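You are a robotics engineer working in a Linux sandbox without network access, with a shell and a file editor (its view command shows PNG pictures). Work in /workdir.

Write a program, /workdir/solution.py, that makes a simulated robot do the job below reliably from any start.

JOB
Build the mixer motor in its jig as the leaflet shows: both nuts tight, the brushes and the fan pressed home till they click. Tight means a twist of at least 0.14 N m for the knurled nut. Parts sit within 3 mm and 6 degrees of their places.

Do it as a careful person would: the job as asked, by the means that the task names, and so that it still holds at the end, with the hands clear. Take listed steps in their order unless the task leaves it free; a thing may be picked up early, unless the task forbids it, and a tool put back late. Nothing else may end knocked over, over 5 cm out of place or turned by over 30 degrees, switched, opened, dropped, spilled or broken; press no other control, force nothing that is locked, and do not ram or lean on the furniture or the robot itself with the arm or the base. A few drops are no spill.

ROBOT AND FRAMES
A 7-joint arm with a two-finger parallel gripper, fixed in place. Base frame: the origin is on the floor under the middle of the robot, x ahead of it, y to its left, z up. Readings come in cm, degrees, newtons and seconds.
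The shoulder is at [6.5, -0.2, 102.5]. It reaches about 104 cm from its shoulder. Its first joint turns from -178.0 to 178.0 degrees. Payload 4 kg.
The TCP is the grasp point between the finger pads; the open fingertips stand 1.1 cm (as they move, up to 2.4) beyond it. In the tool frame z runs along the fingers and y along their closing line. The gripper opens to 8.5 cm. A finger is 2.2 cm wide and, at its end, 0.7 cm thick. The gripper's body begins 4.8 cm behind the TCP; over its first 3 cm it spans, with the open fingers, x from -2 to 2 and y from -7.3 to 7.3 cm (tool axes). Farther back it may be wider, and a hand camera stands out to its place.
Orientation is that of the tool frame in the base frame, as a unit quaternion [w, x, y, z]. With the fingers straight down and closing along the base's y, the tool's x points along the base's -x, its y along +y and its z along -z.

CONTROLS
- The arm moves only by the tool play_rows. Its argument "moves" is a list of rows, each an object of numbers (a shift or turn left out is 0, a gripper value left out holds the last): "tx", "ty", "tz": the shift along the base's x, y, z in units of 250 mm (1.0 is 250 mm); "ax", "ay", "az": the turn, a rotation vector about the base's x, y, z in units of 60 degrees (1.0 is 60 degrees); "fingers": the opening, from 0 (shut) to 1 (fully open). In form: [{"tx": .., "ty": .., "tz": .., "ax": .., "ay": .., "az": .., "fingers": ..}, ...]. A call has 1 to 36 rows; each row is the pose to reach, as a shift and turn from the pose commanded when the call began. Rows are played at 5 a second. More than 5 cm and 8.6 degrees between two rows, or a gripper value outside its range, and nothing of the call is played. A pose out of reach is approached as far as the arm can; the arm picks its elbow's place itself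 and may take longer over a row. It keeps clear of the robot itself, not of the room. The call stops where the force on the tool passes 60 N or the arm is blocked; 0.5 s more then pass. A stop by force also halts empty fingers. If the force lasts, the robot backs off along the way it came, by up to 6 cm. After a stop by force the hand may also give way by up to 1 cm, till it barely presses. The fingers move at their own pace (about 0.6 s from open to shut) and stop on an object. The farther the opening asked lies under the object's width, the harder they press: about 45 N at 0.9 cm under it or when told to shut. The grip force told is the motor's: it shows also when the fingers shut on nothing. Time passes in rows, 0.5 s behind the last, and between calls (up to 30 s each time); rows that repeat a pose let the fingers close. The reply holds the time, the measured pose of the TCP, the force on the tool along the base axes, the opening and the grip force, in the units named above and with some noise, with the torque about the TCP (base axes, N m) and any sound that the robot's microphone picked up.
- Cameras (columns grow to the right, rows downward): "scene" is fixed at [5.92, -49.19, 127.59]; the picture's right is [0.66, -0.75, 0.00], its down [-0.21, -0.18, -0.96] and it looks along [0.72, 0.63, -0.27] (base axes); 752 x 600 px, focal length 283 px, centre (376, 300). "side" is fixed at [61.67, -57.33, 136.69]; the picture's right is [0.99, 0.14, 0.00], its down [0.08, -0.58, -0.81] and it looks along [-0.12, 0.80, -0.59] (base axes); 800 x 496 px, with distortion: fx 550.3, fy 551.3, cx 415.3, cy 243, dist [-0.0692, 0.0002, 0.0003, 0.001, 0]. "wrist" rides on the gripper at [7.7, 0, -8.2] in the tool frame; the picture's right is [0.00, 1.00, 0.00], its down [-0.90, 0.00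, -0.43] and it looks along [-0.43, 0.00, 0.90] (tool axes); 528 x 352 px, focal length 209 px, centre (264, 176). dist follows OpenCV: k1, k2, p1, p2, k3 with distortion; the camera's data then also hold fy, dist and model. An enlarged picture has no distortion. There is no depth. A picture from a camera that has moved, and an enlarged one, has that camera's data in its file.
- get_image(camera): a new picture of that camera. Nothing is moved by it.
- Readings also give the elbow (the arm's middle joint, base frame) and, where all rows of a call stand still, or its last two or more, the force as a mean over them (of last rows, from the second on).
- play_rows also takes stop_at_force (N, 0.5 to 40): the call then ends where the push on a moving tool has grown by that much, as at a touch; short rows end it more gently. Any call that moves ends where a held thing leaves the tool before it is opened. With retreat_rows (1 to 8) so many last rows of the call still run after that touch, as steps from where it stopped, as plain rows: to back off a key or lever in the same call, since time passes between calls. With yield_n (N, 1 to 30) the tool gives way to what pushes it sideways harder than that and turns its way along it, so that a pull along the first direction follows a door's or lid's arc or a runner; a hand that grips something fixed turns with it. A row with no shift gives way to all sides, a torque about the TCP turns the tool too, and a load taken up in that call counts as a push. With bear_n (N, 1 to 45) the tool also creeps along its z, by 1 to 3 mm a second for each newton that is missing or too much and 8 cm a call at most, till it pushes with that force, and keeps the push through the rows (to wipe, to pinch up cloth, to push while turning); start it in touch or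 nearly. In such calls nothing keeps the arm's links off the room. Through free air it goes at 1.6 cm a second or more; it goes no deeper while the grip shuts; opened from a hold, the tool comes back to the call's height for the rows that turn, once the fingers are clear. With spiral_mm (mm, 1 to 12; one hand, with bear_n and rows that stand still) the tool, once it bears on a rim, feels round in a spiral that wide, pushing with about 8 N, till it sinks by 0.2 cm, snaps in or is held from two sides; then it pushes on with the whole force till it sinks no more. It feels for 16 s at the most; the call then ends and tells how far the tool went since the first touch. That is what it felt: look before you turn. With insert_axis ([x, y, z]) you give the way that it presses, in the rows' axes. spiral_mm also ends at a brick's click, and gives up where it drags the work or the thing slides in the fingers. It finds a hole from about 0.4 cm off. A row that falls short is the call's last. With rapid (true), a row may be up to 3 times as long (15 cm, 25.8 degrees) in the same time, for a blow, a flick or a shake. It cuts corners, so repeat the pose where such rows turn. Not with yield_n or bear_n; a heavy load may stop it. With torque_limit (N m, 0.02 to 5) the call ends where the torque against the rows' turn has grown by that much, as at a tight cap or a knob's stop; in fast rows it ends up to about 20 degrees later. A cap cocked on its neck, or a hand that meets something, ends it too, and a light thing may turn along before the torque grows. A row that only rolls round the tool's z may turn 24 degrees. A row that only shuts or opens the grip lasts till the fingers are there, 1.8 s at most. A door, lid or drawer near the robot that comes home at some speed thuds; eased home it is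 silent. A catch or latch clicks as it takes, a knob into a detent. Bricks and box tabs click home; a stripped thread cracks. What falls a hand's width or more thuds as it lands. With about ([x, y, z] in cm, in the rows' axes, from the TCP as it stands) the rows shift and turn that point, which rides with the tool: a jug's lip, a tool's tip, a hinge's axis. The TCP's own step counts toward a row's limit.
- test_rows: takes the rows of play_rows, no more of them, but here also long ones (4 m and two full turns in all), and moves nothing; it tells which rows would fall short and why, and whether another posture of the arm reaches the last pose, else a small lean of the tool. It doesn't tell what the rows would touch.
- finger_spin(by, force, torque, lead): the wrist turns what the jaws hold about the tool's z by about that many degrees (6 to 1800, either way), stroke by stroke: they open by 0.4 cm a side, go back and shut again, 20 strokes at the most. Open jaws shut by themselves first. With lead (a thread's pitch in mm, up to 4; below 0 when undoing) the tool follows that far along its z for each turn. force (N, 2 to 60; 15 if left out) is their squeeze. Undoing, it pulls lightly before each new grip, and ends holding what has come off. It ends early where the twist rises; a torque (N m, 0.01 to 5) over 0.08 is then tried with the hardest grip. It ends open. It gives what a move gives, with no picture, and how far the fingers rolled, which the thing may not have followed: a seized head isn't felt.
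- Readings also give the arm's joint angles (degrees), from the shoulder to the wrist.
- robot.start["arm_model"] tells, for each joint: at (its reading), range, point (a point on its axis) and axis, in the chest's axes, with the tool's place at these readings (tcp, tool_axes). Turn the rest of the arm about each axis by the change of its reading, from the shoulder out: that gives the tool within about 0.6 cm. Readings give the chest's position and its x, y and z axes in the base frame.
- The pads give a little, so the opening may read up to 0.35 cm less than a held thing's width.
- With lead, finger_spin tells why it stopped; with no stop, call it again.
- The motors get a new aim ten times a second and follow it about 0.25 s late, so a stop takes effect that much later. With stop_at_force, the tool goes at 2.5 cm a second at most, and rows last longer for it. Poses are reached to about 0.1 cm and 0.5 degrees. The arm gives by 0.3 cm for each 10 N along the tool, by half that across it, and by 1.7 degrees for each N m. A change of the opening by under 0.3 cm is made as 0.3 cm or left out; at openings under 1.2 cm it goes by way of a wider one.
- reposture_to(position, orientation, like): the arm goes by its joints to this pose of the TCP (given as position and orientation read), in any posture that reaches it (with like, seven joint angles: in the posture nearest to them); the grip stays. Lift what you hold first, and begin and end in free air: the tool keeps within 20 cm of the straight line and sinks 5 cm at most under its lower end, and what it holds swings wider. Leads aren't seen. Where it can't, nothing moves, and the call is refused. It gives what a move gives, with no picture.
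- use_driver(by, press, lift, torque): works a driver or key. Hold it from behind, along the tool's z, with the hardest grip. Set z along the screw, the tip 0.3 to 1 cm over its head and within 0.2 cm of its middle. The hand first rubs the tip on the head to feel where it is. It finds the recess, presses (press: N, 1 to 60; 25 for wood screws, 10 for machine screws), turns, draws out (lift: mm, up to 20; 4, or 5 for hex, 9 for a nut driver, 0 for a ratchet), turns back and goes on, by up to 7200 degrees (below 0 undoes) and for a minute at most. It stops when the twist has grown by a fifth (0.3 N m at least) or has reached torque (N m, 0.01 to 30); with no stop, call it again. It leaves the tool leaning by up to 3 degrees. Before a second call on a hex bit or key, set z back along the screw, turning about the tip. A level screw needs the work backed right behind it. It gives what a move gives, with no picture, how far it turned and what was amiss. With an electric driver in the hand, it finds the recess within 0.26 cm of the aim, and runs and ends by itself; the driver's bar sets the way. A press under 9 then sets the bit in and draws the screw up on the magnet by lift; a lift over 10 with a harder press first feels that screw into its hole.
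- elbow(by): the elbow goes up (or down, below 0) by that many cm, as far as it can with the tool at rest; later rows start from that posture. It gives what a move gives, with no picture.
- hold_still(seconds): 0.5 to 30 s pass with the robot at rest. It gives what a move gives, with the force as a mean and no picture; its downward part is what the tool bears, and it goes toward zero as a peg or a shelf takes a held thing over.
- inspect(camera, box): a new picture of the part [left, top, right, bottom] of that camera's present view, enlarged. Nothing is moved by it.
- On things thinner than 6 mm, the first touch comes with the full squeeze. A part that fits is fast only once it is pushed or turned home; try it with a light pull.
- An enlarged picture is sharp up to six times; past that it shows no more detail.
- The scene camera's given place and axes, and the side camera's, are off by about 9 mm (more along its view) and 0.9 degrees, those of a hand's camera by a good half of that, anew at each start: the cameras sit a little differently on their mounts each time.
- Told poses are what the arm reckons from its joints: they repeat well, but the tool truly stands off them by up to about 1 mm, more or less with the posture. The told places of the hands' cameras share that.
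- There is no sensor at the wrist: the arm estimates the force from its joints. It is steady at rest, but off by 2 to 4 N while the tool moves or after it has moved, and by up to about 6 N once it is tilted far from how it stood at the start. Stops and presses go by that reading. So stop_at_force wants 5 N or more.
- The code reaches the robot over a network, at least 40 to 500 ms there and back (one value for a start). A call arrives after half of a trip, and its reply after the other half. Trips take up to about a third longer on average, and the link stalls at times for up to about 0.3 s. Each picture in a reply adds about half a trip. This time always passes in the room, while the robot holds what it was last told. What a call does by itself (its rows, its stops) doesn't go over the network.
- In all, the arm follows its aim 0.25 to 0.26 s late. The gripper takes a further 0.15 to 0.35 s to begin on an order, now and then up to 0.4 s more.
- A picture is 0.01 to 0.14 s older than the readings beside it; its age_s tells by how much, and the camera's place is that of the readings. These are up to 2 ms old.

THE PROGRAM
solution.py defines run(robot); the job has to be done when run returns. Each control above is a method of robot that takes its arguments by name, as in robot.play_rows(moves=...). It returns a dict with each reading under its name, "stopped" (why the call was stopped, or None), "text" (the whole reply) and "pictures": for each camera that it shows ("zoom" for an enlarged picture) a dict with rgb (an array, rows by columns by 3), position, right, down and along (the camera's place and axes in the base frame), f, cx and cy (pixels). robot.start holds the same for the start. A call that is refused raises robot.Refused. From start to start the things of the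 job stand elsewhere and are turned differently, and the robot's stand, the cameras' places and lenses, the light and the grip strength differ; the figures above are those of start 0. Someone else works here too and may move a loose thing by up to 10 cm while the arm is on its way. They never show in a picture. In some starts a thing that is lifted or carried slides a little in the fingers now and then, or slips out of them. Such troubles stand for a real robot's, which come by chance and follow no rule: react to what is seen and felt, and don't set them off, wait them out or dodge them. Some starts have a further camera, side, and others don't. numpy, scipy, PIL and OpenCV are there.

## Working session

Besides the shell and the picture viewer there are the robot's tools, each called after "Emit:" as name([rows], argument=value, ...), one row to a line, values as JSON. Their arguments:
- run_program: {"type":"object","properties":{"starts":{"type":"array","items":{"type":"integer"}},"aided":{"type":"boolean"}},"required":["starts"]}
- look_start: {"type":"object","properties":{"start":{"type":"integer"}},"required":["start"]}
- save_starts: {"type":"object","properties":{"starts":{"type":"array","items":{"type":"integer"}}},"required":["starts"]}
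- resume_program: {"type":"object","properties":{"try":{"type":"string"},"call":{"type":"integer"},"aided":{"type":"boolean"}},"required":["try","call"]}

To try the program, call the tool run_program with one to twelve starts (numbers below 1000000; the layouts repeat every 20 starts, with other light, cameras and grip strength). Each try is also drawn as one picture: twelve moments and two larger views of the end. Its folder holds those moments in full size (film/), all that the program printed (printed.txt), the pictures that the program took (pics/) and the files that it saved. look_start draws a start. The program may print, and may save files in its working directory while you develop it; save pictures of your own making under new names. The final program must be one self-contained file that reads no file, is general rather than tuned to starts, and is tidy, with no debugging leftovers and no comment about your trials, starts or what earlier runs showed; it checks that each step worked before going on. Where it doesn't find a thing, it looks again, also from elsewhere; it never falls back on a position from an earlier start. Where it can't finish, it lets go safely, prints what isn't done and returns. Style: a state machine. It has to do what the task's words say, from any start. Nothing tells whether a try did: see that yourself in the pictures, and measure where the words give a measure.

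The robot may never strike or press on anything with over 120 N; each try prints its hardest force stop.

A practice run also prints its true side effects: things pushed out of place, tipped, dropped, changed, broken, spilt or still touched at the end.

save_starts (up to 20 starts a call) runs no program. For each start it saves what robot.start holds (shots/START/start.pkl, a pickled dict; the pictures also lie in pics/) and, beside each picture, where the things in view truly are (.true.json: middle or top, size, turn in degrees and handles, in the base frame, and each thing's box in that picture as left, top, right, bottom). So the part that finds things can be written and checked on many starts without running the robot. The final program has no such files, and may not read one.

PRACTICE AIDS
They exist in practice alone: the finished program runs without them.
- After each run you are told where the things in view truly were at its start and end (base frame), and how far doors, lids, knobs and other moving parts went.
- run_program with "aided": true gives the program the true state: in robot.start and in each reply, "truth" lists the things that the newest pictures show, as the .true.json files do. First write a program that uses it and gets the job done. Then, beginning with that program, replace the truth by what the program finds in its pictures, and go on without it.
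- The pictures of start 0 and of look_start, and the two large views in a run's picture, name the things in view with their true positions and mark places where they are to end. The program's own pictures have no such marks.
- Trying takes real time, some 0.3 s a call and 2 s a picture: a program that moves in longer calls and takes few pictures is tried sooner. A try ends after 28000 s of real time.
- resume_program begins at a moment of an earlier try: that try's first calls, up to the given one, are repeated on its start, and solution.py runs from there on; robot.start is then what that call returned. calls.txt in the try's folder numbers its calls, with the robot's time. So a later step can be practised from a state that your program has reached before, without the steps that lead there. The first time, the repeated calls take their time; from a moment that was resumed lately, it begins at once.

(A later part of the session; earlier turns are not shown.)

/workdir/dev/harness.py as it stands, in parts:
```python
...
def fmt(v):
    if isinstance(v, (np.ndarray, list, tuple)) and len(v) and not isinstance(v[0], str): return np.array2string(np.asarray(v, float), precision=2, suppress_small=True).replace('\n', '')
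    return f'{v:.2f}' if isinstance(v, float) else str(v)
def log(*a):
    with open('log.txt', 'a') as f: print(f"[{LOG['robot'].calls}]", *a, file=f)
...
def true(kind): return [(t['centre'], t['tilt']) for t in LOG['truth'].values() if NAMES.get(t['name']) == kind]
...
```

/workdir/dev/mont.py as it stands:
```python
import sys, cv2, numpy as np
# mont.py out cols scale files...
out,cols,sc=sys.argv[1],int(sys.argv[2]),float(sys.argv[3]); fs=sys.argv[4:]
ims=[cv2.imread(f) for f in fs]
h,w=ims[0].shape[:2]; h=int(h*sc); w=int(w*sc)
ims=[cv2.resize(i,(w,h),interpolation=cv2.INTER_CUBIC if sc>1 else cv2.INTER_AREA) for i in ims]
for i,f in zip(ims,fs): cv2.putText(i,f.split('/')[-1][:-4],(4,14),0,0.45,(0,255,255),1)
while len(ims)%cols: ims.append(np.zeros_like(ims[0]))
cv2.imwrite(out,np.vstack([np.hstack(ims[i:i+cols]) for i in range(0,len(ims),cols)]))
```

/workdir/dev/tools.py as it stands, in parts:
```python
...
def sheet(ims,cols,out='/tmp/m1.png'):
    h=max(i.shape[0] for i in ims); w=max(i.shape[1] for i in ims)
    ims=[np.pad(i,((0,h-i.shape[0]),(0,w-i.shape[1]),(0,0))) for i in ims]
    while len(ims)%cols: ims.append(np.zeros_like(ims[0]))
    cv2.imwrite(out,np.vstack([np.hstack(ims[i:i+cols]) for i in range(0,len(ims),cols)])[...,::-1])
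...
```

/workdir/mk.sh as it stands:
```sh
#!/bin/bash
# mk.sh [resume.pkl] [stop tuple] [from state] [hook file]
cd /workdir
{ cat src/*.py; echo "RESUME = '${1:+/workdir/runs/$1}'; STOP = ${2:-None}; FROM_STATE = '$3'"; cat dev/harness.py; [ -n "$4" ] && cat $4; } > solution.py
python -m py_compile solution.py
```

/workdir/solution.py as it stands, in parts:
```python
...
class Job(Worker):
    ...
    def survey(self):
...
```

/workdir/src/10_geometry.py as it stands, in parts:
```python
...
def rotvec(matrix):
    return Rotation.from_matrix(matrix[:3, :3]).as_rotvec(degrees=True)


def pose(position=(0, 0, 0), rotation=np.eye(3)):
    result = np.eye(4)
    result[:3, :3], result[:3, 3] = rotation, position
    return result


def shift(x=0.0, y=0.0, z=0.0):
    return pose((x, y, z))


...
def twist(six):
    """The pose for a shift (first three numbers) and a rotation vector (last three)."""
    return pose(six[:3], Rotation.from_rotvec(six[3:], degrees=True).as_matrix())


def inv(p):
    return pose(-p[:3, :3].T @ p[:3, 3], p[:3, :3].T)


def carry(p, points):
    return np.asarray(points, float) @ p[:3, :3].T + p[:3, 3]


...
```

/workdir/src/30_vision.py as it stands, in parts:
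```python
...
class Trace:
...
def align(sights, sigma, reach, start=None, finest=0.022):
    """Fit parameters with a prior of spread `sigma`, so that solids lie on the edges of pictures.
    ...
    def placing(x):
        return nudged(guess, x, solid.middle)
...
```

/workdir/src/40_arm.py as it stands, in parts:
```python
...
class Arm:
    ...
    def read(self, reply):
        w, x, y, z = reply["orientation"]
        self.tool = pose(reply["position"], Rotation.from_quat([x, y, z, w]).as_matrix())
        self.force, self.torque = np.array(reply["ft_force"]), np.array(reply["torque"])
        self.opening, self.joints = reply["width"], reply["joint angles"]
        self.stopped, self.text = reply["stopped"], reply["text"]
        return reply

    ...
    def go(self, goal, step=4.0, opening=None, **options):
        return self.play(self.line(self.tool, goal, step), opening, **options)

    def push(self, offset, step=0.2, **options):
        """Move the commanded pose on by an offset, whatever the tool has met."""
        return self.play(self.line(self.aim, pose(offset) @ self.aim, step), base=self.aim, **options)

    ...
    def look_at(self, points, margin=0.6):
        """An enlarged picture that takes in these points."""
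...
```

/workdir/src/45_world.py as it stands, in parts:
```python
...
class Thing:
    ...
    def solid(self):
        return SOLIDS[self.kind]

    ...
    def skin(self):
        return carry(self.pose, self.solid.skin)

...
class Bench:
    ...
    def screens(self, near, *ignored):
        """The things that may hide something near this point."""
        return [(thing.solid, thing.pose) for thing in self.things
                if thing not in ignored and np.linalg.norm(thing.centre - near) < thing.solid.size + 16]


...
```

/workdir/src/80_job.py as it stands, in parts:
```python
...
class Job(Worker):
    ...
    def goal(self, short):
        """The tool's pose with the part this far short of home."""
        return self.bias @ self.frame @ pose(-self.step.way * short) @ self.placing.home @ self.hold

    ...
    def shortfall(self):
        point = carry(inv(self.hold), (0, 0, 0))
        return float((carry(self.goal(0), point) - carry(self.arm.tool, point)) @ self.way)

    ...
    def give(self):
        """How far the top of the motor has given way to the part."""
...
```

```bash
cd /workdir && sed -n '505,524p' runs/033_start0/calls.txt | cut -c1-260; ls -la --time-style=full-iso runs/008_start*/ | grep -E 'survey|film.png|solution' ; python dev/mont.py /tmp/m1.png 2 0.6 runs/033_start0/n0506_anchor.jpg runs/033_start0/n0515_give.jpg runs/033_start0/n0521_give.jpg runs/033_start0/n0526_brushstands.jpg
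```

```text
505 1001.7 s inspect
506 1001.9 s inspect
507 1002.9 s play_rows
508 1004.0 s play_rows
509 1004.9 s play_rows
510 1005.7 s play_rows
511 1006.6 s play_rows
512 1007.5 s play_rows
513 1008.4 s play_rows
514 1010.6 s play_rows
515 1010.8 s inspect
516 1012.8 s play_rows
517 1013.9 s play_rows
518 1015.9 s play_rows
519 1016.1 s inspect
520 1017.9 s play_rows
521 1018.0 s inspect
522 1019.4 s play_rows
523 1021.7 s play_rows
524 1025.4 s play_rows
-rw-r--r--  1 agent agent  1395726 1970-01-01 00:00:00.000000000 +0000 film.png
-rw-r--r--  1 agent agent    35056 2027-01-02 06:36:26.473879436 +0000 solution.py
-rw-r--r--  1 agent agent 13395264 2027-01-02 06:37:02.046176176 +0000 survey.pkl
-rw-r--r--  1 agent agent  1527588 1970-01-01 00:00:00.000000000 +0000 film.png
-rw-r--r--  1 agent agent    35056 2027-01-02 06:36:26.292245998 +0000 solution.py
-rw-r--r--  1 agent agent 13395125 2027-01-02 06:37:03.078176208 +0000 survey.pkl
-rw-r--r--  1 agent agent  1530001 1970-01-01 00:00:00.000000000 +0000 film.png
-rw-r--r--  1 agent agent    35056 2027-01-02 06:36:26.090049986 +0000 solution.py
-rw-r--r--  1 agent agent 13395125 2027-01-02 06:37:03.262176214 +0000 survey.pkl
-rw-r--r--  1 agent agent  1580437 1970-01-01 00:00:00.000000000 +0000 film.png
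-rw-r--r--  1 agent agent    35056 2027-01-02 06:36:25.886733796 +0000 solution.py
-rw-r--r--  1 agent agent 13395125 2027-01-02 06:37:05.554176284 +0000 survey.pkl
```

View /tmp/m1.png

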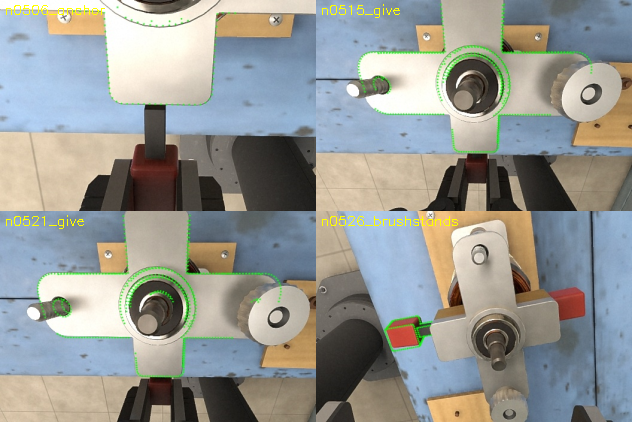

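```bash
cd /workdir && cat > dev/h_map.py <<'E'
def hook(job, state):
    job.done[8].pose = shift(z=0.25) @ job.done[8].pose
    job.done[3].pose = shift(z=0.03) @ job.done[3].pose
    job.done.append(job.done[-1])
    plug = Job.plug
    def mapped(self):
        arm, centre = self.arm, self.bias
        across = np.cross(Z, self.way)
        for aside, up in [(0, u) for u in (-0.15, 0, 0.1, 0.2, 0.3, 0.4)] + [(a, 0.15) for a in (-0.22, -0.11, 0.11, 0.22)]:
            self.bias = pose(across * aside + Z * up) @ centre
            arm.go(self.goal(2.1), 0.15); arm.go(self.goal(1.95), 0.1)
            def off():
                d = carry(arm.tool @ inv(self.hold), (1.7, 0, 0.7)) - carry(inv(self.bias) @ self.goal(0) @ inv(self.hold), (1.7, 0, 0.7)) - centre[:3, 3] * 0
                d = carry(arm.tool @ inv(self.hold), (1.7, 0, 0.7)) - carry(centre @ inv(self.bias) @ self.goal(0) @ inv(self.hold), (1.7, 0, 0.7))
                return np.array([d @ across, d[2]])
            o1 = off()
            arm.go(self.goal(0.8), 0.1, stop_at_force=7)
            s = self.shortfall(); g = self.give()
            log('MAP', aside, up, 'off', fmt(o1), fmt(off()), f'short {s:.2f} give {g:.2f} true {s + g:.2f}', fmt(arm.force))
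            arm.go(self.goal(2.0), 0.15)
        self.bias = shift(z=0.12) @ centre
        return plug(self)
    Job.plug = mapped
    return state
E
./mk.sh 026_start0/s0440_10_locate.pkl "(13,'locate')" "" dev/h_map.py
```

```text
(no output)
```

Emit:
resume_program(try="runs/026_start0", call=440, aided=true)

```text
start 0: the program ran to its end; ended at 1224 s after 206 calls; force stops 0; side effects: none; picture: runs/034_start0/film.png
truly, at the start (base frame, cm): lower bracket middle [65.4, 28.6, 80.3], turned -40.0 degrees; sealed bearing middle [48.6, 6.5, 73.7], turned -92.0 degrees; mixer armature middle [45.2, 65.8, 73.8], turned 61.0 degrees; air baffle middle [43.6, 53.8, 72.8], turned 18.0 degrees; field coil middle [53.5, 39.3, 75.6], turned -100.0 degrees; upper bracket middle [41.6, 28.5, 73.7], turned -44.0 degrees; sealed bearing middle [48.4, 0.5, 73.7], turned -92.0 degrees; spacer sleeve middle [65.8, 19.4, 74.1], turned -167.0 degrees; spacer sleeve middle [57.8, 27.0, 74.1], turned -179.0 degrees; knurled nut middle [77.9, -7.8, 72.8], turned -47.0 degrees; carbon brush middle [65.5, 6.0, 72.7], turned -93.0 degrees; knurled nut middle [48.3, -12.9, 72.8], turned 24.0 degrees; carbon brush middle [62.4, -4.5, 72.7], turned -75.0 degrees; cooling fan middle [57.1, -10.6, 72.8], turned 50.0 degrees; drilled block middle [55.8, 55.0, 73.2], turned -90.0 degrees
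truly, at the end (base frame, cm): lower bracket middle [49.8, 25.0, 81.3], turned -91.0 degrees; mixer armature middle [49.8, 25.0, 82.6], turned 75.0 degrees; air baffle middle [49.8, 25.0, 77.5], turned 89.0 degrees; field coil middle [49.8, 25.1, 80.9], turned -91.0 degrees; upper bracket middle [49.9, 25.0, 86.9], turned -91.0 degrees; sealed bearing middle [49.8, 25.0, 88.9], turned -119.0 degrees; spacer sleeve middle [49.9, 28.9, 85.5], turned -122.0 degrees; spacer sleeve middle [49.8, 21.1, 85.5], turned -151.0 degrees; knurled nut middle [77.9, -7.8, 72.8], turned -47.0 degrees; carbon brush middle [53.3, 24.9, 86.0], turned 89.0 degrees; knurled nut middle [49.8, 21.1, 89.0], turned 64.0 degrees; carbon brush middle [45.4, 25.1, 85.8], turned -91.0 degrees; cooling fan middle [57.1, -10.6, 72.8], turned 50.0 degrees; parts board middle [44.9, 0.6, 73.0], turned -91.0 degrees; drilled block middle [55.8, 55.0, 73.2], turned -90.0 degrees; leaflet middle [85.3, 25.1, 85.3], turned -91.0 degrees
done 13 locate
```

```bash
cd /workdir; grep -E 'MAP|stands|push|verified|aimed|Error|==' runs/034_start0/log.txt | cut -c1-200
```

```text
[440] == locate brush t=0
[445] == pick brush t=5
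[453] == bring brush t=12
[456] == insert brush t=25
[464] aimed errs=[0.11 0.1  0.09 0.09 0.06 0.03]
[464] == plug brush t=48
[468] MAP 0 -0.15 off [ 0.01 -0.2 ] [0.03 0.2 ] short 1.01 give 0.84 true 1.85 [ 4.2 -1.6  4.9]
[473] MAP 0 0 off [-0.01  0.01] [0.03 0.12] short 0.88 give 0.44 true 1.32 [ 3.2 -2.1  2. ]
[478] MAP 0 0.1 off [-0.03 -0.06] [-0.02  0.17] short 0.88 give 0.48 true 1.36 [ 0.5 -2.5 -5.7]
[483] MAP 0 0.2 off [-0.02  0.15] [0.  0.3] short 0.82 give 0.56 true 1.38 [ 0.1 -3.7 -9.7]
[488] MAP 0 0.3 off [0.04 0.35] [-0.03  0.55] short 0.90 give 0.52 true 1.42 [ -3.7  -1.9 -12.3]
[493] MAP 0 0.4 off [-0.    0.36] [-0.01  0.57] short 0.95 give 0.56 true 1.51 [ -2.6  -3.4 -10.7]
[498] MAP -0.22 0.15 off [-0.29  0.26] [-0.18  0.42] short 1.11 give 0.44 true 1.55 [-1.1 -4.1 -8.1]
[503] MAP -0.11 0.15 off [-0.   -0.56] [-0.11  0.13] short 0.81 give 1.08 true 1.89 [ 0.  -2.6 -0.6]
[508] MAP 0.11 0.15 off [0.05 0.08] [0.09 0.33] short 0.91 give 0.44 true 1.35 [ 3.7 -2.8  2. ]
[513] MAP 0.22 0.15 off [0.14 0.1 ] [0.2  0.25] short 1.13 give 0.24 true 1.37 [3.  0.4 2. ]
[521] == pinch brush t=423
[526] brush stands short=1.26 score=0.38 gap=0.16
[531] push width=7.75 force=[ 0.4 -3.2 -0.2] torque=[ 0.23 -0.45  0.08] sound=[] off=[ 0.52 -0.06  0.03]
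[532] push width=7.48 force=[ 1.2 -3.4 -0.3] torque=[ 0.28 -0.24  0.08] sound=[] off=[ 0.41 -0.05  0.05]
[533] push width=7.33 force=[ 1.8 -4.1 -1. ] torque=[ 0.4  -0.58  0.06] sound=[] off=[ 0.21 -0.05  0.12]
[534] push width=6.95 force=[ 1.5 -3.3  1.4] torque=[ 0.33 -0.68  0.01] sound=['heard: snap'] off=[ 0.13 -0.01  0.1 ]
[536] == verify brush t=468
[541] verified brush share 0.48 at [53.17 25.01 86.11] moved [ 0.22 -0.1   0.05] rot [ 0.23 -1.39 -0.06] TRUE [53.3, 24.9, 86.0] tilt 90 local=[ 0.1   3.44 12.35] tilt=1.40
[541] == locate brush t=474
[546] == pick brush t=480
[555] == bring brush t=487
[557] == insert brush t=496
[565] aimed errs=[0.11 0.06 0.06 0.07 0.1  0.04]
[565] == plug brush t=517
[569] MAP 0 -0.15 off [ 0.02 -0.07] [-0.02  0.14] short 0.96 give 0.72 true 1.68 [-2.7 -3.6  2.2]
[574] MAP 0 0 off [-0.02 -0.  ] [-0.01  0.1 ] short 0.88 give 0.40 true 1.28 [-2.9 -5.2  2.6]
[579] MAP 0 0.1 off [0.02 0.02] [-0.01  0.1 ] short 0.85 give 0.36 true 1.21 [-1.6 -3.9 -0.2]
[584] MAP 0 0.2 off [-0.09  0.07] [0.08 0.36] short 0.73 give 0.56 true 1.29 [ 0.3 -1.6 -7.2]
[589] MAP 0 0.3 off [-0.04  0.36] [0.09 0.4 ] short 0.83 give 0.52 true 1.35 [  2.1  -4.7 -11.2]
[594] MAP 0 0.4 off [0.03 0.42] [0.08 0.49] short 0.79 give 0.60 true 1.39 [  2.6  -2.4 -12.7]
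[599] MAP -0.22 0.15 off [-0.19  0.19] [-0.32  0.2 ] short 1.22 give 0.12 true 1.34 [ 2.4 -0.8 -8.5]
[604] MAP -0.11 0.15 off [-0.14  0.15] [-0.08  0.25] short 0.98 give 0.48 true 1.46 [-0.1 -2.9 -7.9]
[609] MAP 0.11 0.15 off [0.11 0.16] [0.07 0.36] short 0.84 give 0.68 true 1.52 [ 1.8 -3.3 -4.3]
[614] MAP 0.22 0.15 off [0.2  0.17] [0.19 0.18] short 0.83 give 1.08 true 1.91 [-1.3 -1.7  1. ]
[626] == pinch brush t=849
[629] brush stands short=1.14 score=0.68 gap=0.13
[634] push width=7.68 force=[ 0.2 -4.4  2.1] torque=[ 0.39 -0.11  0.12] sound=[] off=[-0.37 -0.01  0.16]
[635] push width=7.40 force=[ 0.7 -3.5  3. ] torque=[ 0.43 -0.1   0.11] sound=[] off=[-0.25  0.01  0.16]
[636] push width=7.12 force=[ 0.2 -4.8  5.4] torque=[ 0.46 -0.04  0.08] sound=[] off=[-0.13  0.01  0.24]
[637] push width=6.89 force=[-1.7 -4.7  6.1] torque=[ 0.46 -0.25  0.01] sound=[] off=[-0.03  0.01  0.33]
[638] push width=6.56 force=[-1.7 -4.2  8.3] torque=[ 0.31 -0.19  0.12] sound=[] off=[ 0.02 -0.02  0.45]
[639] push width=6.39 force=[-0.8 -4.2  9.9] torque=[ 0.23 -0.04  0.06] sound=[] off=[ 0.02 -0.02  0.5 ]
[641] == verify brush t=894
[646] verified brush share 0.22 at [46.52 25.11 86.04] moved [-0.03 -0.06 -0.02] rot [2.83 0.5  0.28] TRUE [45.4, 25.1, 85.8] tilt 99 local=[ 0.02 -3.24 12.28] tilt=2.89
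[646] == locate fan t=900
```

```bash
cd /workdir && ls runs/028_start0 | head -40 && python - <<'E'
exec(open('/workdir/dev/tools.py').read())
import pickle
try:
    d=pickle.load(open('runs/028_start0/views.pkl','rb'))
    print(type(d), len(d), type(d[0]) if isinstance(d,list) else d.keys())
except Exception as e: print(e)
E
ls runs/005_start0 runs/004_start0 | tr '\n' ' '
```

```text
calls.txt
film
film.png
pics
printed.txt
solution.py
v0.png
v1.png
v2.png
v3.png
v4.png
views.pkl
A load persistent id instruction was encountered, but no persistent_load function was specified.
runs/004_start0: calls.txt film.png panel01.png panel02.png panel03.png panel04.png panel05.png panel06.png panel07.png panel08.png panel09.png panel10.png panel11.png panel12.png panel13.png panel14.png printed.txt solution.py  runs/005_start0: arm0.png arm1.png baffle0.png baffle1.png bear0.png bear1.png block0.png block1.png board0.png board1.png brush0.png brush1.png calls.txt coil0.png coil1.png fan0.png fan1.png film.png jig0.png jig1.png lower0.png lower1.png nut0.png nut1.png printed.txt sleeve0.png sleeve1.png solution.py upper0.png upper1.png views.pkl 
```

```bash
cd /workdir && python dev/mont.py /tmp/m1.png 3 0.9 runs/028_start0/v0.png runs/028_start0/v1.png runs/028_start0/v2.png runs/028_start0/v3.png runs/028_start0/v4.png runs/005_start0/brush1.png
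```

```text
(no output)
```

View /tmp/m1.png

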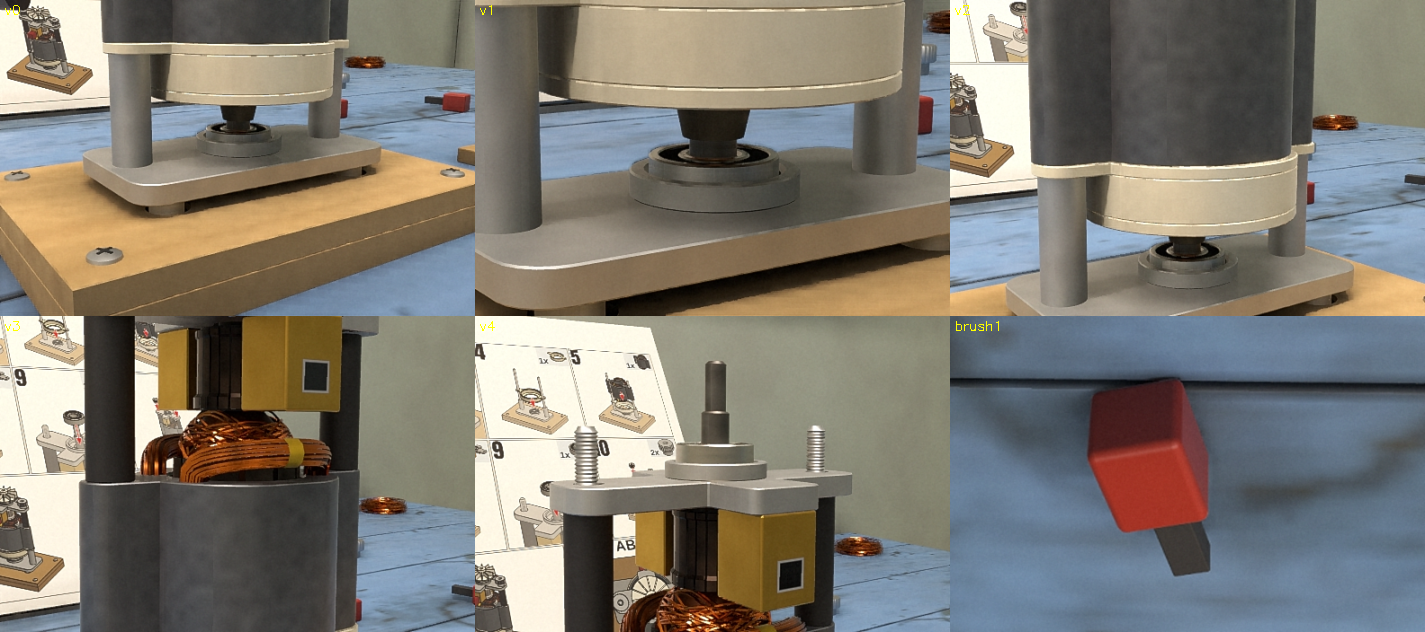

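```bash
cd /workdir && cat > dev/h_map.py <<'E'
def hook(job, state):
    job.done[8].pose = shift(z=0.25) @ job.done[8].pose
    job.done[3].pose = shift(z=0.03) @ job.done[3].pose
    job.done.append(job.done[-1])
    def mapped(self):
        arm, centre = self.arm, self.bias
        across = np.cross(Z, self.way)
        def off(tool):
            d = carry(tool @ inv(self.hold), (1.7, 0, 0.7)) - carry(centre @ inv(self.bias) @ self.goal(0) @ inv(self.hold), (1.7, 0, 0.7))
            return np.array([-d @ self.way, d @ across, d[2]])
        def rep(what):
            top = self.done[7]
            view = arm.look_at(np.vstack([top.skin[::10], carry(arm.tool @ inv(self.hold), self.held.solid.skin[::10])]), 0.5)
            piv = carry(self.frame, (0, 0, 0))
            at = centre @ top.pose
            x, share = align([(view, top.solid, lambda x: pose(piv) @ twist(x) @ pose(-piv) @ at, self.bench.screens(top.centre, top))], (0.03, 0.03, 0.2, 3, 3, 1), 0.9)
            m = pose(piv) @ twist(x) @ pose(-piv)
            mouth = carry(centre @ self.frame @ self.placing.home, (0, 0, 0.7)); d = carry(m, mouth) - mouth
            log(what, 'tip', fmt(off(arm.tool)), 'rot', fmt(rotvec(arm.tool @ inv(self.goal(0)))), 'F', fmt(arm.force), 'T', fmt(arm.torque), 'mouth', fmt([d @ self.way, d @ across, d[2]]), 'tilt', fmt(x[3:]), f'{share:.2f}')
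        for up in (0.0, 0.22):
            self.bias = pose(Z * up) @ centre
            for s in (3.0, 2.5, 2.2, 2.0): arm.go(self.goal(s), 0.15)
            rep(f'start {up}')
            for k in range(7):
                arm.push(self.way * 0.17, 0.09); rep('push')
            if up == 0:
                for d in (0.12, -0.24, 0.24, -0.12): arm.push(Z * d, 0.06); rep(f'z {d}')
                for d in (0.12, -0.24, 0.12): arm.push(across * d, 0.06); rep(f'x {d}')
            arm.push(-self.way * 1.6, 0.15); rep('out')
        return None
    Job.plug = mapped
    return state
E
./mk.sh 026_start0/s0440_10_locate.pkl "(13,'locate')" "" dev/h_map.py
```

```text
(no output)
```

Emit:
resume_program(try="runs/026_start0", call=440, aided=true)

```text
start 0: the program ran to its end; ended at 974 s after 78 calls; force stops 0; side effects: mix brush0 is still touched; picture: runs/035_start0/film.png
truly, at the start (base frame, cm): lower bracket middle [65.4, 28.6, 80.3], turned -40.0 degrees; sealed bearing middle [48.6, 6.5, 73.7], turned -92.0 degrees; mixer armature middle [45.2, 65.8, 73.8], turned 61.0 degrees; air baffle middle [43.6, 53.8, 72.8], turned 18.0 degrees; field coil middle [53.5, 39.3, 75.6], turned -100.0 degrees; upper bracket middle [41.6, 28.5, 73.7], turned -44.0 degrees; sealed bearing middle [48.4, 0.5, 73.7], turned -92.0 degrees; spacer sleeve middle [65.8, 19.4, 74.1], turned -167.0 degrees; spacer sleeve middle [57.8, 27.0, 74.1], turned -179.0 degrees; knurled nut middle [77.9, -7.8, 72.8], turned -47.0 degrees; carbon brush middle [65.5, 6.0, 72.7], turned -93.0 degrees; knurled nut middle [48.3, -12.9, 72.8], turned 24.0 degrees; carbon brush middle [62.4, -4.5, 72.7], turned -75.0 degrees; cooling fan middle [57.1, -10.6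, 72.8], turned 50.0 degrees; drilled block middle [55.8, 55.0, 73.2], turned -90.0 degrees
truly, at the end (base frame, cm): lower bracket middle [51.8, 25.1, 82.2], turned -89.0 degrees; mixer armature middle [51.8, 25.1, 83.2], turned 76.0 degrees; air baffle middle [51.9, 25.1, 78.4], turned 91.0 degrees; field coil middle [51.8, 25.1, 81.7], turned -89.0 degrees; upper bracket middle [51.8, 25.1, 87.8], turned -89.0 degrees; sealed bearing middle [51.8, 25.1, 89.4], turned -119.0 degrees; spacer sleeve middle [51.8, 21.2, 86.3], turned -149.0 degrees; knurled nut middle [77.9, -7.8, 72.8], turned -47.0 degrees; carbon brush middle [55.8, 25.1, 87.0], turned 90.0 degrees; knurled nut middle [51.8, 21.2, 89.9], turned 64.0 degrees; carbon brush middle [62.4, -4.5, 72.7], turned -75.0 degrees; cooling fan middle [57.1, -10.6, 72.8], turned 50.0 degrees; leaflet middle [85.3, 25.1, 85.3], turned -91.0 degrees; parts board middle [44.9, 0.6, 73.0], turned -91.0 degrees; drilled block middle [55.8, 55.0, 73.2], turned -90.0 degrees
done 11 None
```

```bash
cd /workdir; grep -E 'tip|aimed|Error|File' runs/035_start0/log.txt | sed 's/  */ /g' | cut -c1-200
```

```text
[462] aimed errs=[0.08 0.05 0.03]
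[467] start 0.0 tip [ 2.03 -0.05 0.03] rot [-0.23 0.26 -0.13] F [ 1.8 -2.5 0.1] T [ 0.26 -0.03 0.11] mouth [-0.01 -0.01 -0.02] tilt [0.04 0.05 0.29] 0.67
[469] push tip [ 1.87 -0.05 0.03] rot [-0.23 0.26 -0.13] F [ 1.8 -2.4 -0.2] T [0.14 0. 0.2 ] mouth [ 0.01 0.01 -0.02] tilt [ 0.14 -0.02 0.3 ] 0.71
[471] push tip [ 1.66 -0.03 -0. ] rot [-0.23 0.26 -0.13] F [ 0.5 -2.2 0.5] T [ 0.14 -0.32 0.15] mouth [-0.02 0. -0.03] tilt [0.07 0.06 0.24] 0.72
[473] push tip [ 1.52 0.01 -0.03] rot [-0.23 0.26 -0.13] F [-0.1 -2.6 -0.3] T [ 0.15 -0.44 0.13] mouth [-0.01 -0. -0.02] tilt [0.08 0.03 0.26] 0.72
[475] push tip [ 1.41 -0.02 -0.02] rot [-0.23 0.14 -0.13] F [ 0.9 -2.7 -0.1] T [ 0.2 -0.39 0.21] mouth [ 0.01 -0. 0.01] tilt [ 0.04 -0.06 0.23] 0.70
[477] push tip [ 1.26 -0.01 -0.01] rot [-0.23 0.14 -0.13] F [ 0.6 -2.3 -0.1] T [ 0.21 -0.54 0.13] mouth [ 0.04 -0. 0.01] tilt [ 0.1 -0.18 0.44] 0.70
[479] push tip [1. 0.02 0.04] rot [-0.23 0.26 -0.02] F [ 1.6 -3. 1.2] T [ 0.15 -0.45 0.17] mouth [ 0.08 -0. 0.02] tilt [ 0.09 -0.36 0.41] 0.65
[481] push tip [0.87 0.02 0.04] rot [-0.23 0.26 -0.13] F [ 1.4 -2.9 0.7] T [ 0.27 -0.54 0.22] mouth [0.09 0.01 0.01] tilt [ 0.15 -0.38 0.48] 0.64
[483] z 0.12 tip [0.87 0.02 0.04] rot [-0.23 0.26 -0.13] F [ 0.6 -2.6 -1.2] T [ 0.25 -0.59 0.22] mouth [0.08 0.01 0.01] tilt [ 0.15 -0.35 0.49] 0.65
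[485] z -0.24 tip [0.86 0.02 0. ] rot [-0.23 0.14 -0.13] F [ 1. -2.8 1.9] T [ 0.16 -0.58 0.19] mouth [ 0.01 0. -0.01] tilt [ 0.13 -0.05 0.55] 0.64
[487] z 0.24 tip [0.85 0.02 0.01] rot [-0.23 0.26 -0.13] F [ 0.5 -2.3 -1.2] T [ 0.19 -0.6 0.15] mouth [ 0.02 0.01 -0.02] tilt [ 0.15 -0.08 0.58] 0.65
[489] z -0.12 tip [0.85 0.02 0.01] rot [-0.23 0.26 -0.13] F [-0.7 -2.9 -0.3] T [ 0.21 -0.59 0.16] mouth [ 0.01 0. -0.01] tilt [ 0.13 -0.06 0.56] 0.65
[491] x 0.12 tip [0.87 0.06 0. ] rot [ 0. 0.14 -0.25] F [ 0.5 -0.4 0. ] T [ 0.25 -0.58 0.09] mouth [ 0.01 0.05 -0.02] tilt [ 0.21 -0.03 0.08] 0.63
[493] x -0.24 tip [0.89 0.03 0.01] rot [-0.34 0.26 -0.02] F [ 0.3 -5.4 0.8] T [ 0.17 -0.64 0.23] mouth [-0.03 0. -0.02] tilt [0.1 0.11 0.41] 0.65
[495] x 0.12 tip [0.88 0.01 0.01] rot [-0.23 0.26 -0.02] F [ 0.4 -3.8 0.1] T [ 0.23 -0.63 0.2 ] mouth [-0.01 -0.03 -0.02] tilt [0.04 0.05 0.62] 0.65
[497] out tip [ 2.13 0.01 -0.18] rot [-0.23 1.4 -0.01] F [-4.7 -3.7 -1.7] T [0.33 0.11 0.14] mouth [-0.48 0.04 0.05] tilt [ 0.14 2.13 -0.16] 0.21
[502] start 0.22 tip [ 2.5 -0.04 0.99] rot [ 0.23 -1.23 0.44] F [ 1.6 -4.5 -9.4] T [ 0.41 -0.51 0.14] mouth [0.54 0.03 0.15] tilt [ 0.11 -2.36 0.01] 0.10
[504] push tip [ 2.38 -0.05 1.04] rot [ 0.23 -1.23 0.44] F [ 1.6 -4.1 -8.8] T [ 0.36 -0.57 0.13] mouth [-0.33 0.1 -0.09] tilt [ 0.43 1.44 -0.14] 0.19
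[506] push tip [ 2.17 -0.12 1.1 ] rot [ 0.23 -1.35 0.32] F [ 2.4 -4.6 -7. ] T [ 0.38 -0.71 0.07] mouth [-0.23 0.06 0.02] tilt [ 0.24 1. -0.1 ] 0.17
[508] push tip [ 2. -0.13 1.2 ] rot [ 0.35 -1.35 0.32] F [ 2.3 -2.8 -6.1] T [ 0.49 -0.78 0.07] mouth [-0.19 0.05 0.01] tilt [ 0.19 0.83 -0.18] 0.17
[510] push tip [ 1.85 -0.08 1.22] rot [ 0.35 -1.35 0.32] F [ 2.8 -2.1 -3.8] T [ 0.4 -0.88 0.06] mouth [-0.11 0.08 0.15] tilt [ 0.31 0.47 -0.17] 0.18
[512] push tip [ 1.66 -0.08 1.24] rot [ 0.35 -1.35 0.32] F [ 3.7 -2.6 -3.2] T [ 0.35 -0.78 -0.02] mouth [-0.55 0. 0.29] tilt [0.2 2.41 0.66] 0.25
[514] push tip [ 1.53 -0.08 1.28] rot [ 0.23 -1.46 0.32] F [ 4.6 -2.8 -1.9] T [ 0.33 -0.62 0.03] mouth [-0.47 0.09 0.2 ] tilt [ 0.43 2.08 -0.03] 0.24
[516] push tip [ 1.4 -0.08 1.33] rot [ 0.23 -1.46 0.32] F [ 4. -2.9 -1. ] T [ 0.29 -0.74 0. ] mouth [-0.36 -0.2 0.17] tilt [-0.51 1.59 1.46] 0.29
[518] out tip [ 2.87 -0.09 0.98] rot [ 0.23 -0.77 0.32] F [-0.1 -2.9 -8.1] T [-0.05 -0.1 0.08] mouth [0.42 0.01 0.44] tilt [ 0.19 -1.85 0.78] 0.21
```

```bash
cd /workdir && head -c 2600 truth_all.txt; echo; python - <<'E'
import pickle,json,glob
import numpy as np
p=pickle.load(open('shots/0/start.pkl','rb')); print(p.keys())
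print(glob.glob('shots/0/**',recursive=True))
t=json.load(open(glob.glob('shots/0/**/*scene*.true.json',recursive=True)[0])); print(str(t)[:900])
E
```

```text
0 [25.29, 38.34, 101.41] [0.0, -0.001, 1.0, 0.0] [0.01, 0.01, 102.47] [62.9, 18.2, -0.3, 90.4, 0.1, 71.4, 116.9] {'scene': (283, (600, 752), [6.0, -49.0, 128.0], False), 'wrist': (209, (352, 528), [18.0, 38.0, 110.0], False), 'side': (550, (496, 800), [62.0, -57.0, 137.0], True)}
     air baffle [43.6, 53.8, 72.8] [9.2, 6.1, 1.7] 18.0 0 [72.0, 73.7] 
     carbon brush [62.4, -4.5, 72.7] [1.4, 1.4, 3.4] -75.0 90 [72.0, 73.4] 
     carbon brush [65.5, 6.0, 72.7] [1.4, 1.4, 3.4] -93.0 90 [72.0, 73.4] 
     cooling fan [57.1, -10.6, 72.8] [5.0, 5.0, 1.6] 50.0 0 [72.0, 73.6] 
     drilled block [55.8, 55.0, 73.2] [8.0, 8.0, 2.4] -90.0 0 [72.0, 74.4] 
     field coil [53.5, 39.3, 75.6] [9.2, 5.5, 7.2] -100.0 0 [72.0, 79.2] 
     knurled nut [48.3, -12.9, 72.8] [2.0, 2.0, 1.6] 24.0 0 [72.0, 73.6] 
     knurled nut [77.9, -7.8, 72.8] [2.0, 2.0, 1.6] -47.0 0 [72.0, 73.6] 
     lower bracket [65.4, 28.6, 80.3] [9.6, 5.0, 16.7] -40.0 0 [72.0, 88.7] 
     mixer armature [45.2, 65.8, 73.8] [3.6, 3.6, 17.7] 61.0 90 [72.0, 75.6] 
     sealed bearing [48.4, 0.5, 73.7] [2.2, 2.2, 0.7] -92.0 0 [73.4, 74.1] 
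     sealed bearing [48.6, 6.5, 73.7] [2.2, 2.2, 0.7] -92.0 0 [73.4, 74.1] 
     spacer sleeve [57.8, 27.0, 74.1] [1.2, 1.2, 4.2] -179.0 0 [72.0, 76.2] 
     spacer sleeve [65.8, 19.4, 74.1] [1.2, 1.2, 4.2] -167.0 0 [72.0, 76.2] 
     upper bracket [41.6, 28.5, 73.7] [9.4, 6.4, 3.5] -44.0 0 [72.0, 75.5] 
1 [16.13, 43.07, 104.96] [0.0, 0.0, 1.0, 0.0] [-0.01, 0.0, 102.48] [73.5, 18.8, -4.4, 83.1, 1.5, 78.2, 102.1] {'scene': (824, (600, 752), [50.0, -57.0, 137.0], False), 'wrist': (209, (352, 528), [9.0, 43.0, 113.0], False), 'side': (653, (496, 800), [39.0, -43.0, 205.0], True)}
     air baffle [2.7, 63.8, 72.8] [9.2, 6.1, 1.7] -28.0 0 [72.0, 73.7] 
     carbon brush [60.2, 29.2, 72.7] [1.4, 1.4, 3.4] -71.0 90 [72.0, 73.4] 
     carbon brush [68.8, 29.4, 72.7] [1.4, 1.4, 3.4] -70.0 90 [72.0, 73.4] 
     cooling fan [53.3, 47.0, 72.8] [5.0, 5.0, 1.6] 13.0 0 [72.0, 73.6] 
     drilled block [18.2, 67.7, 73.2] [8.0, 8.0, 2.4] -45.0 0 [72.0, 74.4] 
     field coil [17.5, 49.1, 75.6] [9.2, 5.5, 7.2] 8.0 0 [72.0, 79.2] 
     knurled nut [51.1, 33.7, 72.8] [2.0, 2.0, 1.6] 4.0 0 [72.0, 73.6] 
     knurled nut [60.7, 36.2, 72.8] [2.0, 2.0, 1.6] 57.0 0 [72.0, 73.6] 
     lower bracket [32.9, 61.8, 80.3] [9.6, 5.0, 16.7] -40.0 0 [72.0, 88.7] 
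     mixer armature [5.2, 72.6, 73.8] [3.6, 3.6, 17.7] 47.0 90 [72.0, 75.6] 
     sealed bearing [47.8, 29.2, 73.7] [2.2, 2.2, 0.7] -48.0 0 [73.4, 74.1] 
     sealed bearing [51.8, 24.7, 73.7] [2.2, 2.2, 0.7] -48.0 0 [73.4, 74.1] 
     spacer 
dict_keys(['stopped', 'text', 'clock', 'position', 'orientation', 'ft_force', 'torque', 'width', 'grip_force', 'joint angles', 'elbow', 'chest position', 'chest axes', 'pictures', 'arm_model'])
['shots/0/', 'shots/0/start.pkl', 'shots/0/pics', 'shots/0/pics/000_wrist.true.json', 'shots/0/pics/000_scene.png', 'shots/0/pics/000_side.true.json', 'shots/0/pics/000_wrist.json', 'shots/0/pics/000_scene.json', 'shots/0/pics/000_scene.true.json', 'shots/0/pics/000_wrist.png', 'shots/0/pics/000_side.json', 'shots/0/pics/000_side.png']
{'time_s': 0.0, 'things': [{'name': 'lower bracket', 'centre': [65.4, 28.6, 80.3], 'size': [9.6, 5.0, 16.7], 'yaw': -40.0, 'tilt': 0, 'foot_top_z': [72.0, 88.7], 'box': [314, 330, 339, 375]}, {'name': 'sealed bearing', 'centre': [48.6, 6.5, 73.7], 'size': [2.2, 2.2, 0.7], 'yaw': -92.0, 'tilt': 0, 'foot_top_z': [73.4, 74.1], 'box': [325, 411, 333, 418]}, {'name': 'mixer armature', 'centre': [45.2, 65.8, 73.8], 'size': [3.6, 3.6, 17.7], 'yaw': 61.0, 'tilt': 90, 'foot_top_z': [72.0, 75.6], 'box': [207, 350, 254, 361]}, {'name': 'air baffle', 'centre': [43.6, 53.8, 72.8], 'size': [9.2, 6.1, 1.7], 'yaw': 18.0, 'tilt': 0, 'foot_top_z': [72.0, 73.7], 'box': [229, 361, 250, 374]}, {'name': 'field coil', 'centre': [53.5, 39.3, 75.6], 'size': [9.2, 5.5, 7.2], 'yaw': -100.0, 'tilt': 0, 'foot_top_z': [72.0, 79.2], 'box': [275, 354, 292, 376]}, {'name': 'upper bracket', 'centre': [41.6, 28.5, 73.7], 
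```

```bash
cd /workdir && cat > /tmp/lay.py <<'E'
import pickle,json,glob,numpy as np,cv2,math
ims=[]
for s in range(20):
    T={}
    for f in glob.glob(f'/workdir/shots/{s}/**/*.true.json',recursive=True):
        d=json.load(open(f)); d=d if isinstance(d,list) else d.get('things',d.get('truth'))
        for t in d: T[t['name'],tuple(t['centre'])]=t
    im=np.full((330,380,3),255,np.uint8); sc=2.6
    def px(x,y): return int(270-y*sc),int(290-x*sc)
    for r in (40,60,72,85): cv2.circle(im,px(6,0),int(r*sc),(220,220,220),1)
    for t in T.values():
        c=t['centre']; sz=t['size']; n=t['name']
        col={'jig':(0,120,200),'board':(0,160,220),'block':(0,100,100),'leaflet':(150,150,150),'nut':(255,0,0),'brush':(0,0,255),'sleeve':(0,0,0),'bearing':(255,0,255),'fan':(0,180,0),'armature':(0,80,255),'coil':(90,40,40),'baffle':(0,200,200),'bracket':(180,120,60)}.get(n.split()[-1],(0,255,0))
        a=math.radians(t['yaw']); R=np.array([[math.cos(a),-math.sin(a)],[math.sin(a),math.cos(a)]])
        l,w=sz[0],sz[1]
        if t['tilt']>60 and 'brush' not in n: w=sz[2]
        P=np.array([(i*l/2,j*w/2) for i,j in((1,1),(-1,1),(-1,-1),(1,-1))])@R.T+c[:2]
        cv2.polylines(im,[np.array([px(*p) for p in P])],True,col,1)
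    cv2.putText(im,str(s),(3,14),0,0.5,(0,0,0)); ims.append(im)
cv2.imwrite('/tmp/m1.png',np.vstack([np.hstack(ims[i:i+5]) for i in range(0,20,5)]))
print({t['name']:t['size'] for t in T.values()})
E
python /tmp/lay.py
```

```text
{'lower bracket': [9.6, 5.0, 16.7], 'sealed bearing': [2.2, 2.2, 0.7], 'mixer armature': [3.6, 3.6, 17.7], 'air baffle': [9.2, 6.1, 1.7], 'field coil': [9.2, 5.5, 7.2], 'upper bracket': [9.4, 6.4, 3.5], 'spacer sleeve': [1.2, 1.2, 4.2], 'knurled nut': [2.0, 2.0, 1.6], 'carbon brush': [1.4, 1.4, 3.4], 'cooling fan': [5.0, 5.0, 1.6], 'drilled block': [8.0, 8.0, 2.4]}
```

View /tmp/m1.png

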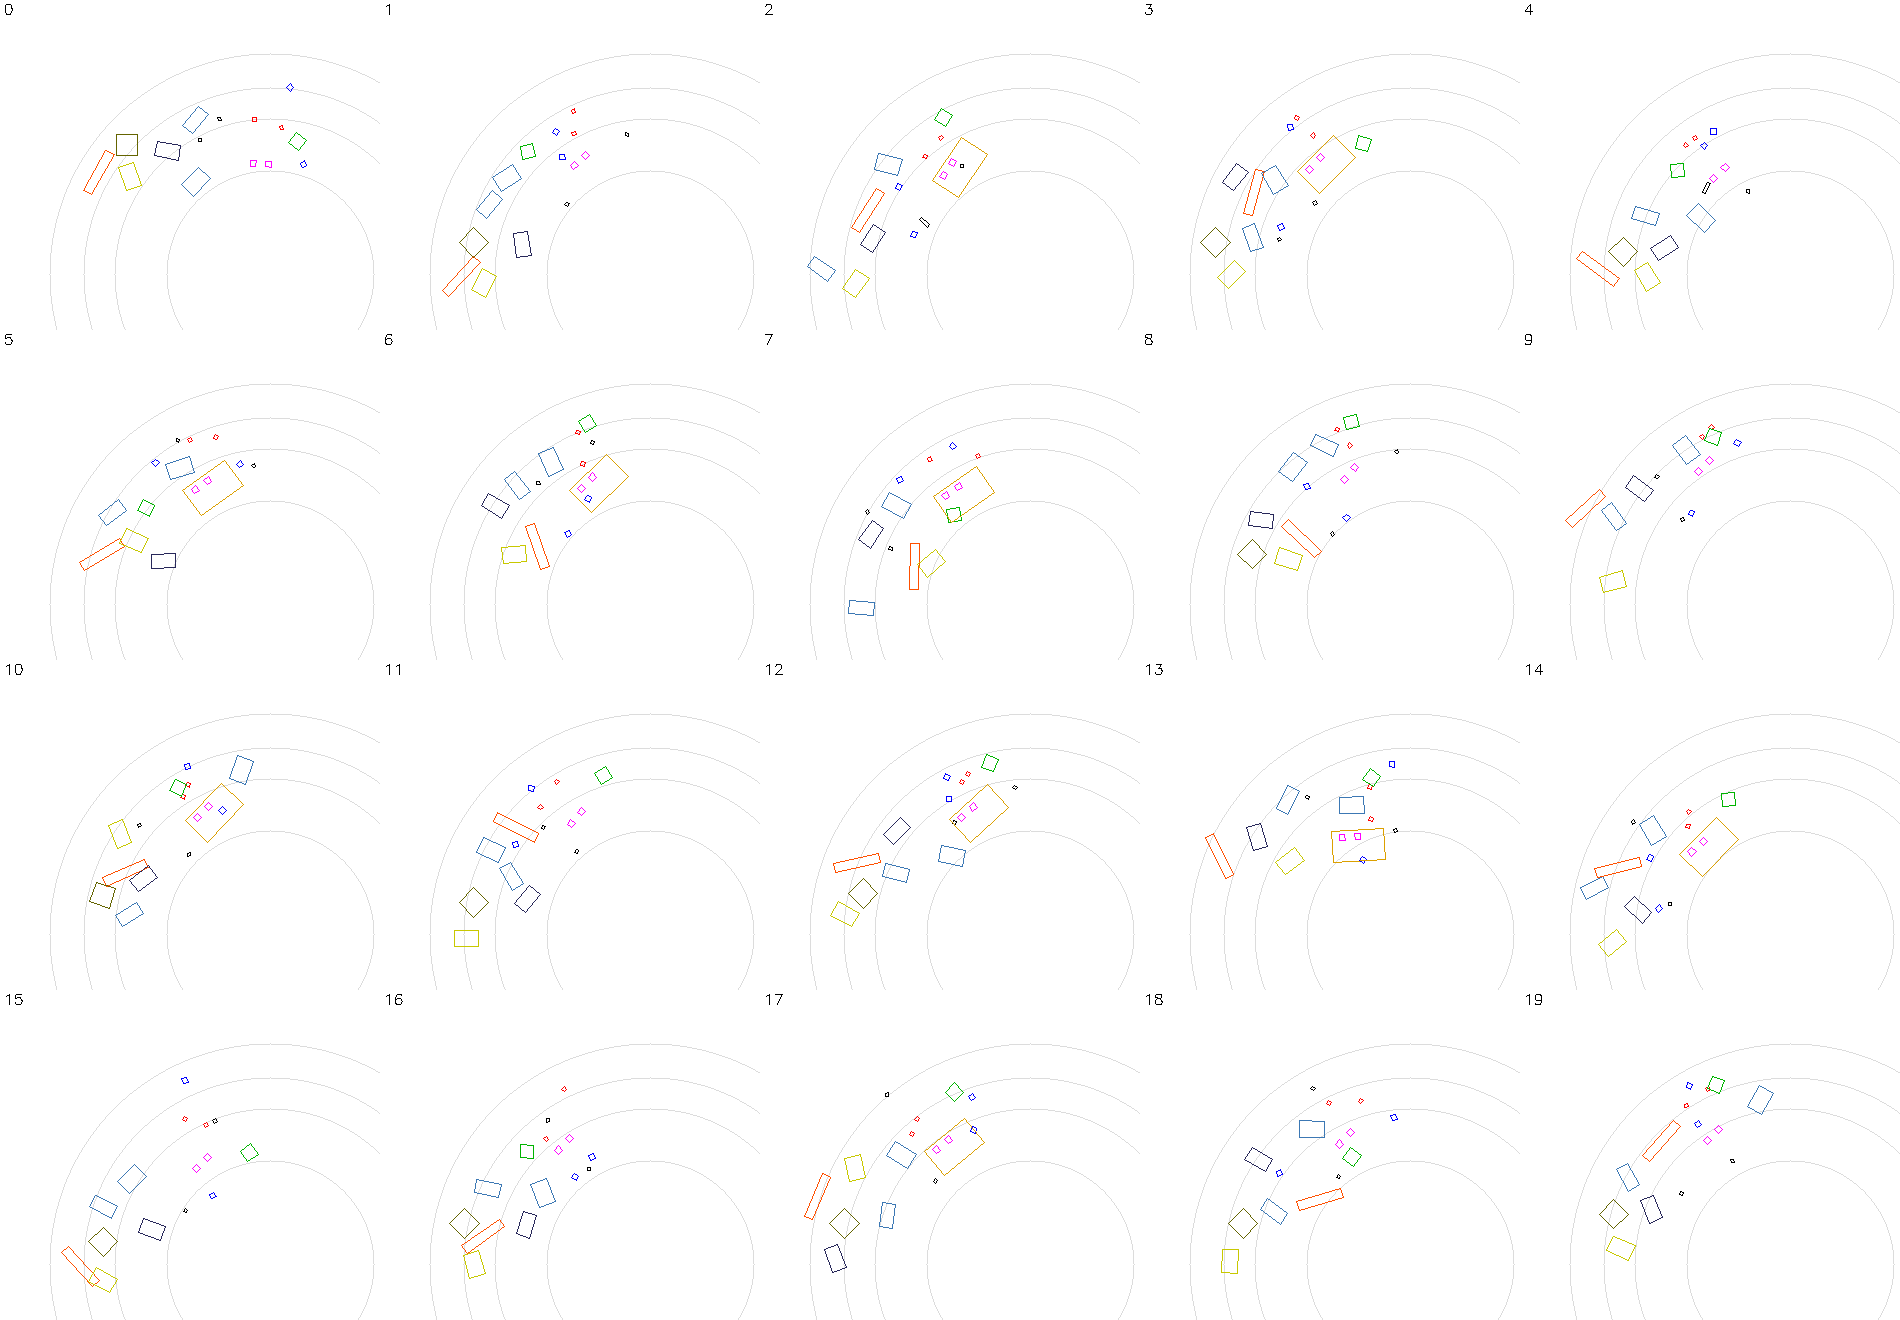

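```bash
cd /workdir && cat > /tmp/t.py <<'E'
exec(open('/workdir/dev/tools.py').read())
d=pickle.load(open('runs/008_start9/survey.pkl','rb'))
print({k:(len(v) if hasattr(v,'__len__') else v) for k,v in d.items()} if isinstance(d,dict) else [type(x) for x in d])
E
python /tmp/t.py; grep -n "survey.pkl" -B12 runs/008_start9/solution.py | tail -40
```

```text
{'survey': 16, 'cal': 8, 'jig': 4, 'told': 4, 'mounts': 24, 'truth': 16}
716-            (x,y),(l,w),ang=cv2.minAreaRect(on_plane(v,c[:,0].astype(float),73.8)[:,:2].astype(np.float32))
717-            if l<w: l,w,ang=w,l,ang+90
718-            g0,sc=search(SOLIDS['jig'],pose([x,y,72],turn(Z,ang)),[v],1.5,0.3,[-3,0,3],1.2)
719-            if abs(l-15.5)<3 and abs(w-10.5)<3 and (best is None or sc>best[1]): best=(g0,sc)
720-    J=best[0]; print('jig',J[:3,3],heading(J[:,0]),best[1]); out['jig']=J
721-    pts=carry(J,SOLIDS['jig'].skin[::20]); jp=a.polar(J)
722-    def view(roll,lean,height):
723-        R=a.from_polar([jp[0],jp[1],0,*lean,roll])[:3,:3]
724-        p=J[:3,3]+Z*1.8-R[:,2]*(height/-R[2,2])
725-        goto(a.polar(pose(p,R))); out['cal'].append(dump(a.look_at(pts,2.0)))
726-    for args in [(-120,(0,0),21),(-120,(0,0),36),(0,(0,0),36),(0,(0,0),21),(0,(30,0),20),(0,(-30,0),20),(0,(0,-28),20),(120,(0,0),21)]: view(*args)
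727-    out['told']=a.eye.told; out['mounts']=a.mounts; out['truth']=list(truth.values())
728:    pickle.dump(out,open('survey.pkl','wb'))
```

```bash
cd /workdir && cat > /tmp/t.py <<'E'
exec(open('/workdir/dev/tools.py').read())
d=pickle.load(open('runs/008_start9/survey.pkl','rb'))
print(d['survey'][0].keys())
ims=[z['rgb'][...,:3] for z in d['survey']]
sheet([cv2.resize(i,None,fx=0.8,fy=0.8,interpolation=cv2.INTER_AREA) for i in ims[0::2][:4]+ims[1::2][:4]+ims[0::2][4:]+ims[1::2][4:]],4)
print([t['name'] for t in d['truth']])
E
python /tmp/t.py
```

```text
dict_keys(['rgb', 'f', 'cx', 'cy', 'tool', 'w'])
['lower bracket', 'sealed bearing', 'mixer armature', 'air baffle', 'field coil', 'upper bracket', 'sealed bearing', 'spacer sleeve', 'spacer sleeve', 'knurled nut', 'carbon brush', 'knurled nut', 'carbon brush', 'cooling fan', 'drilled block', 'parts board']
```

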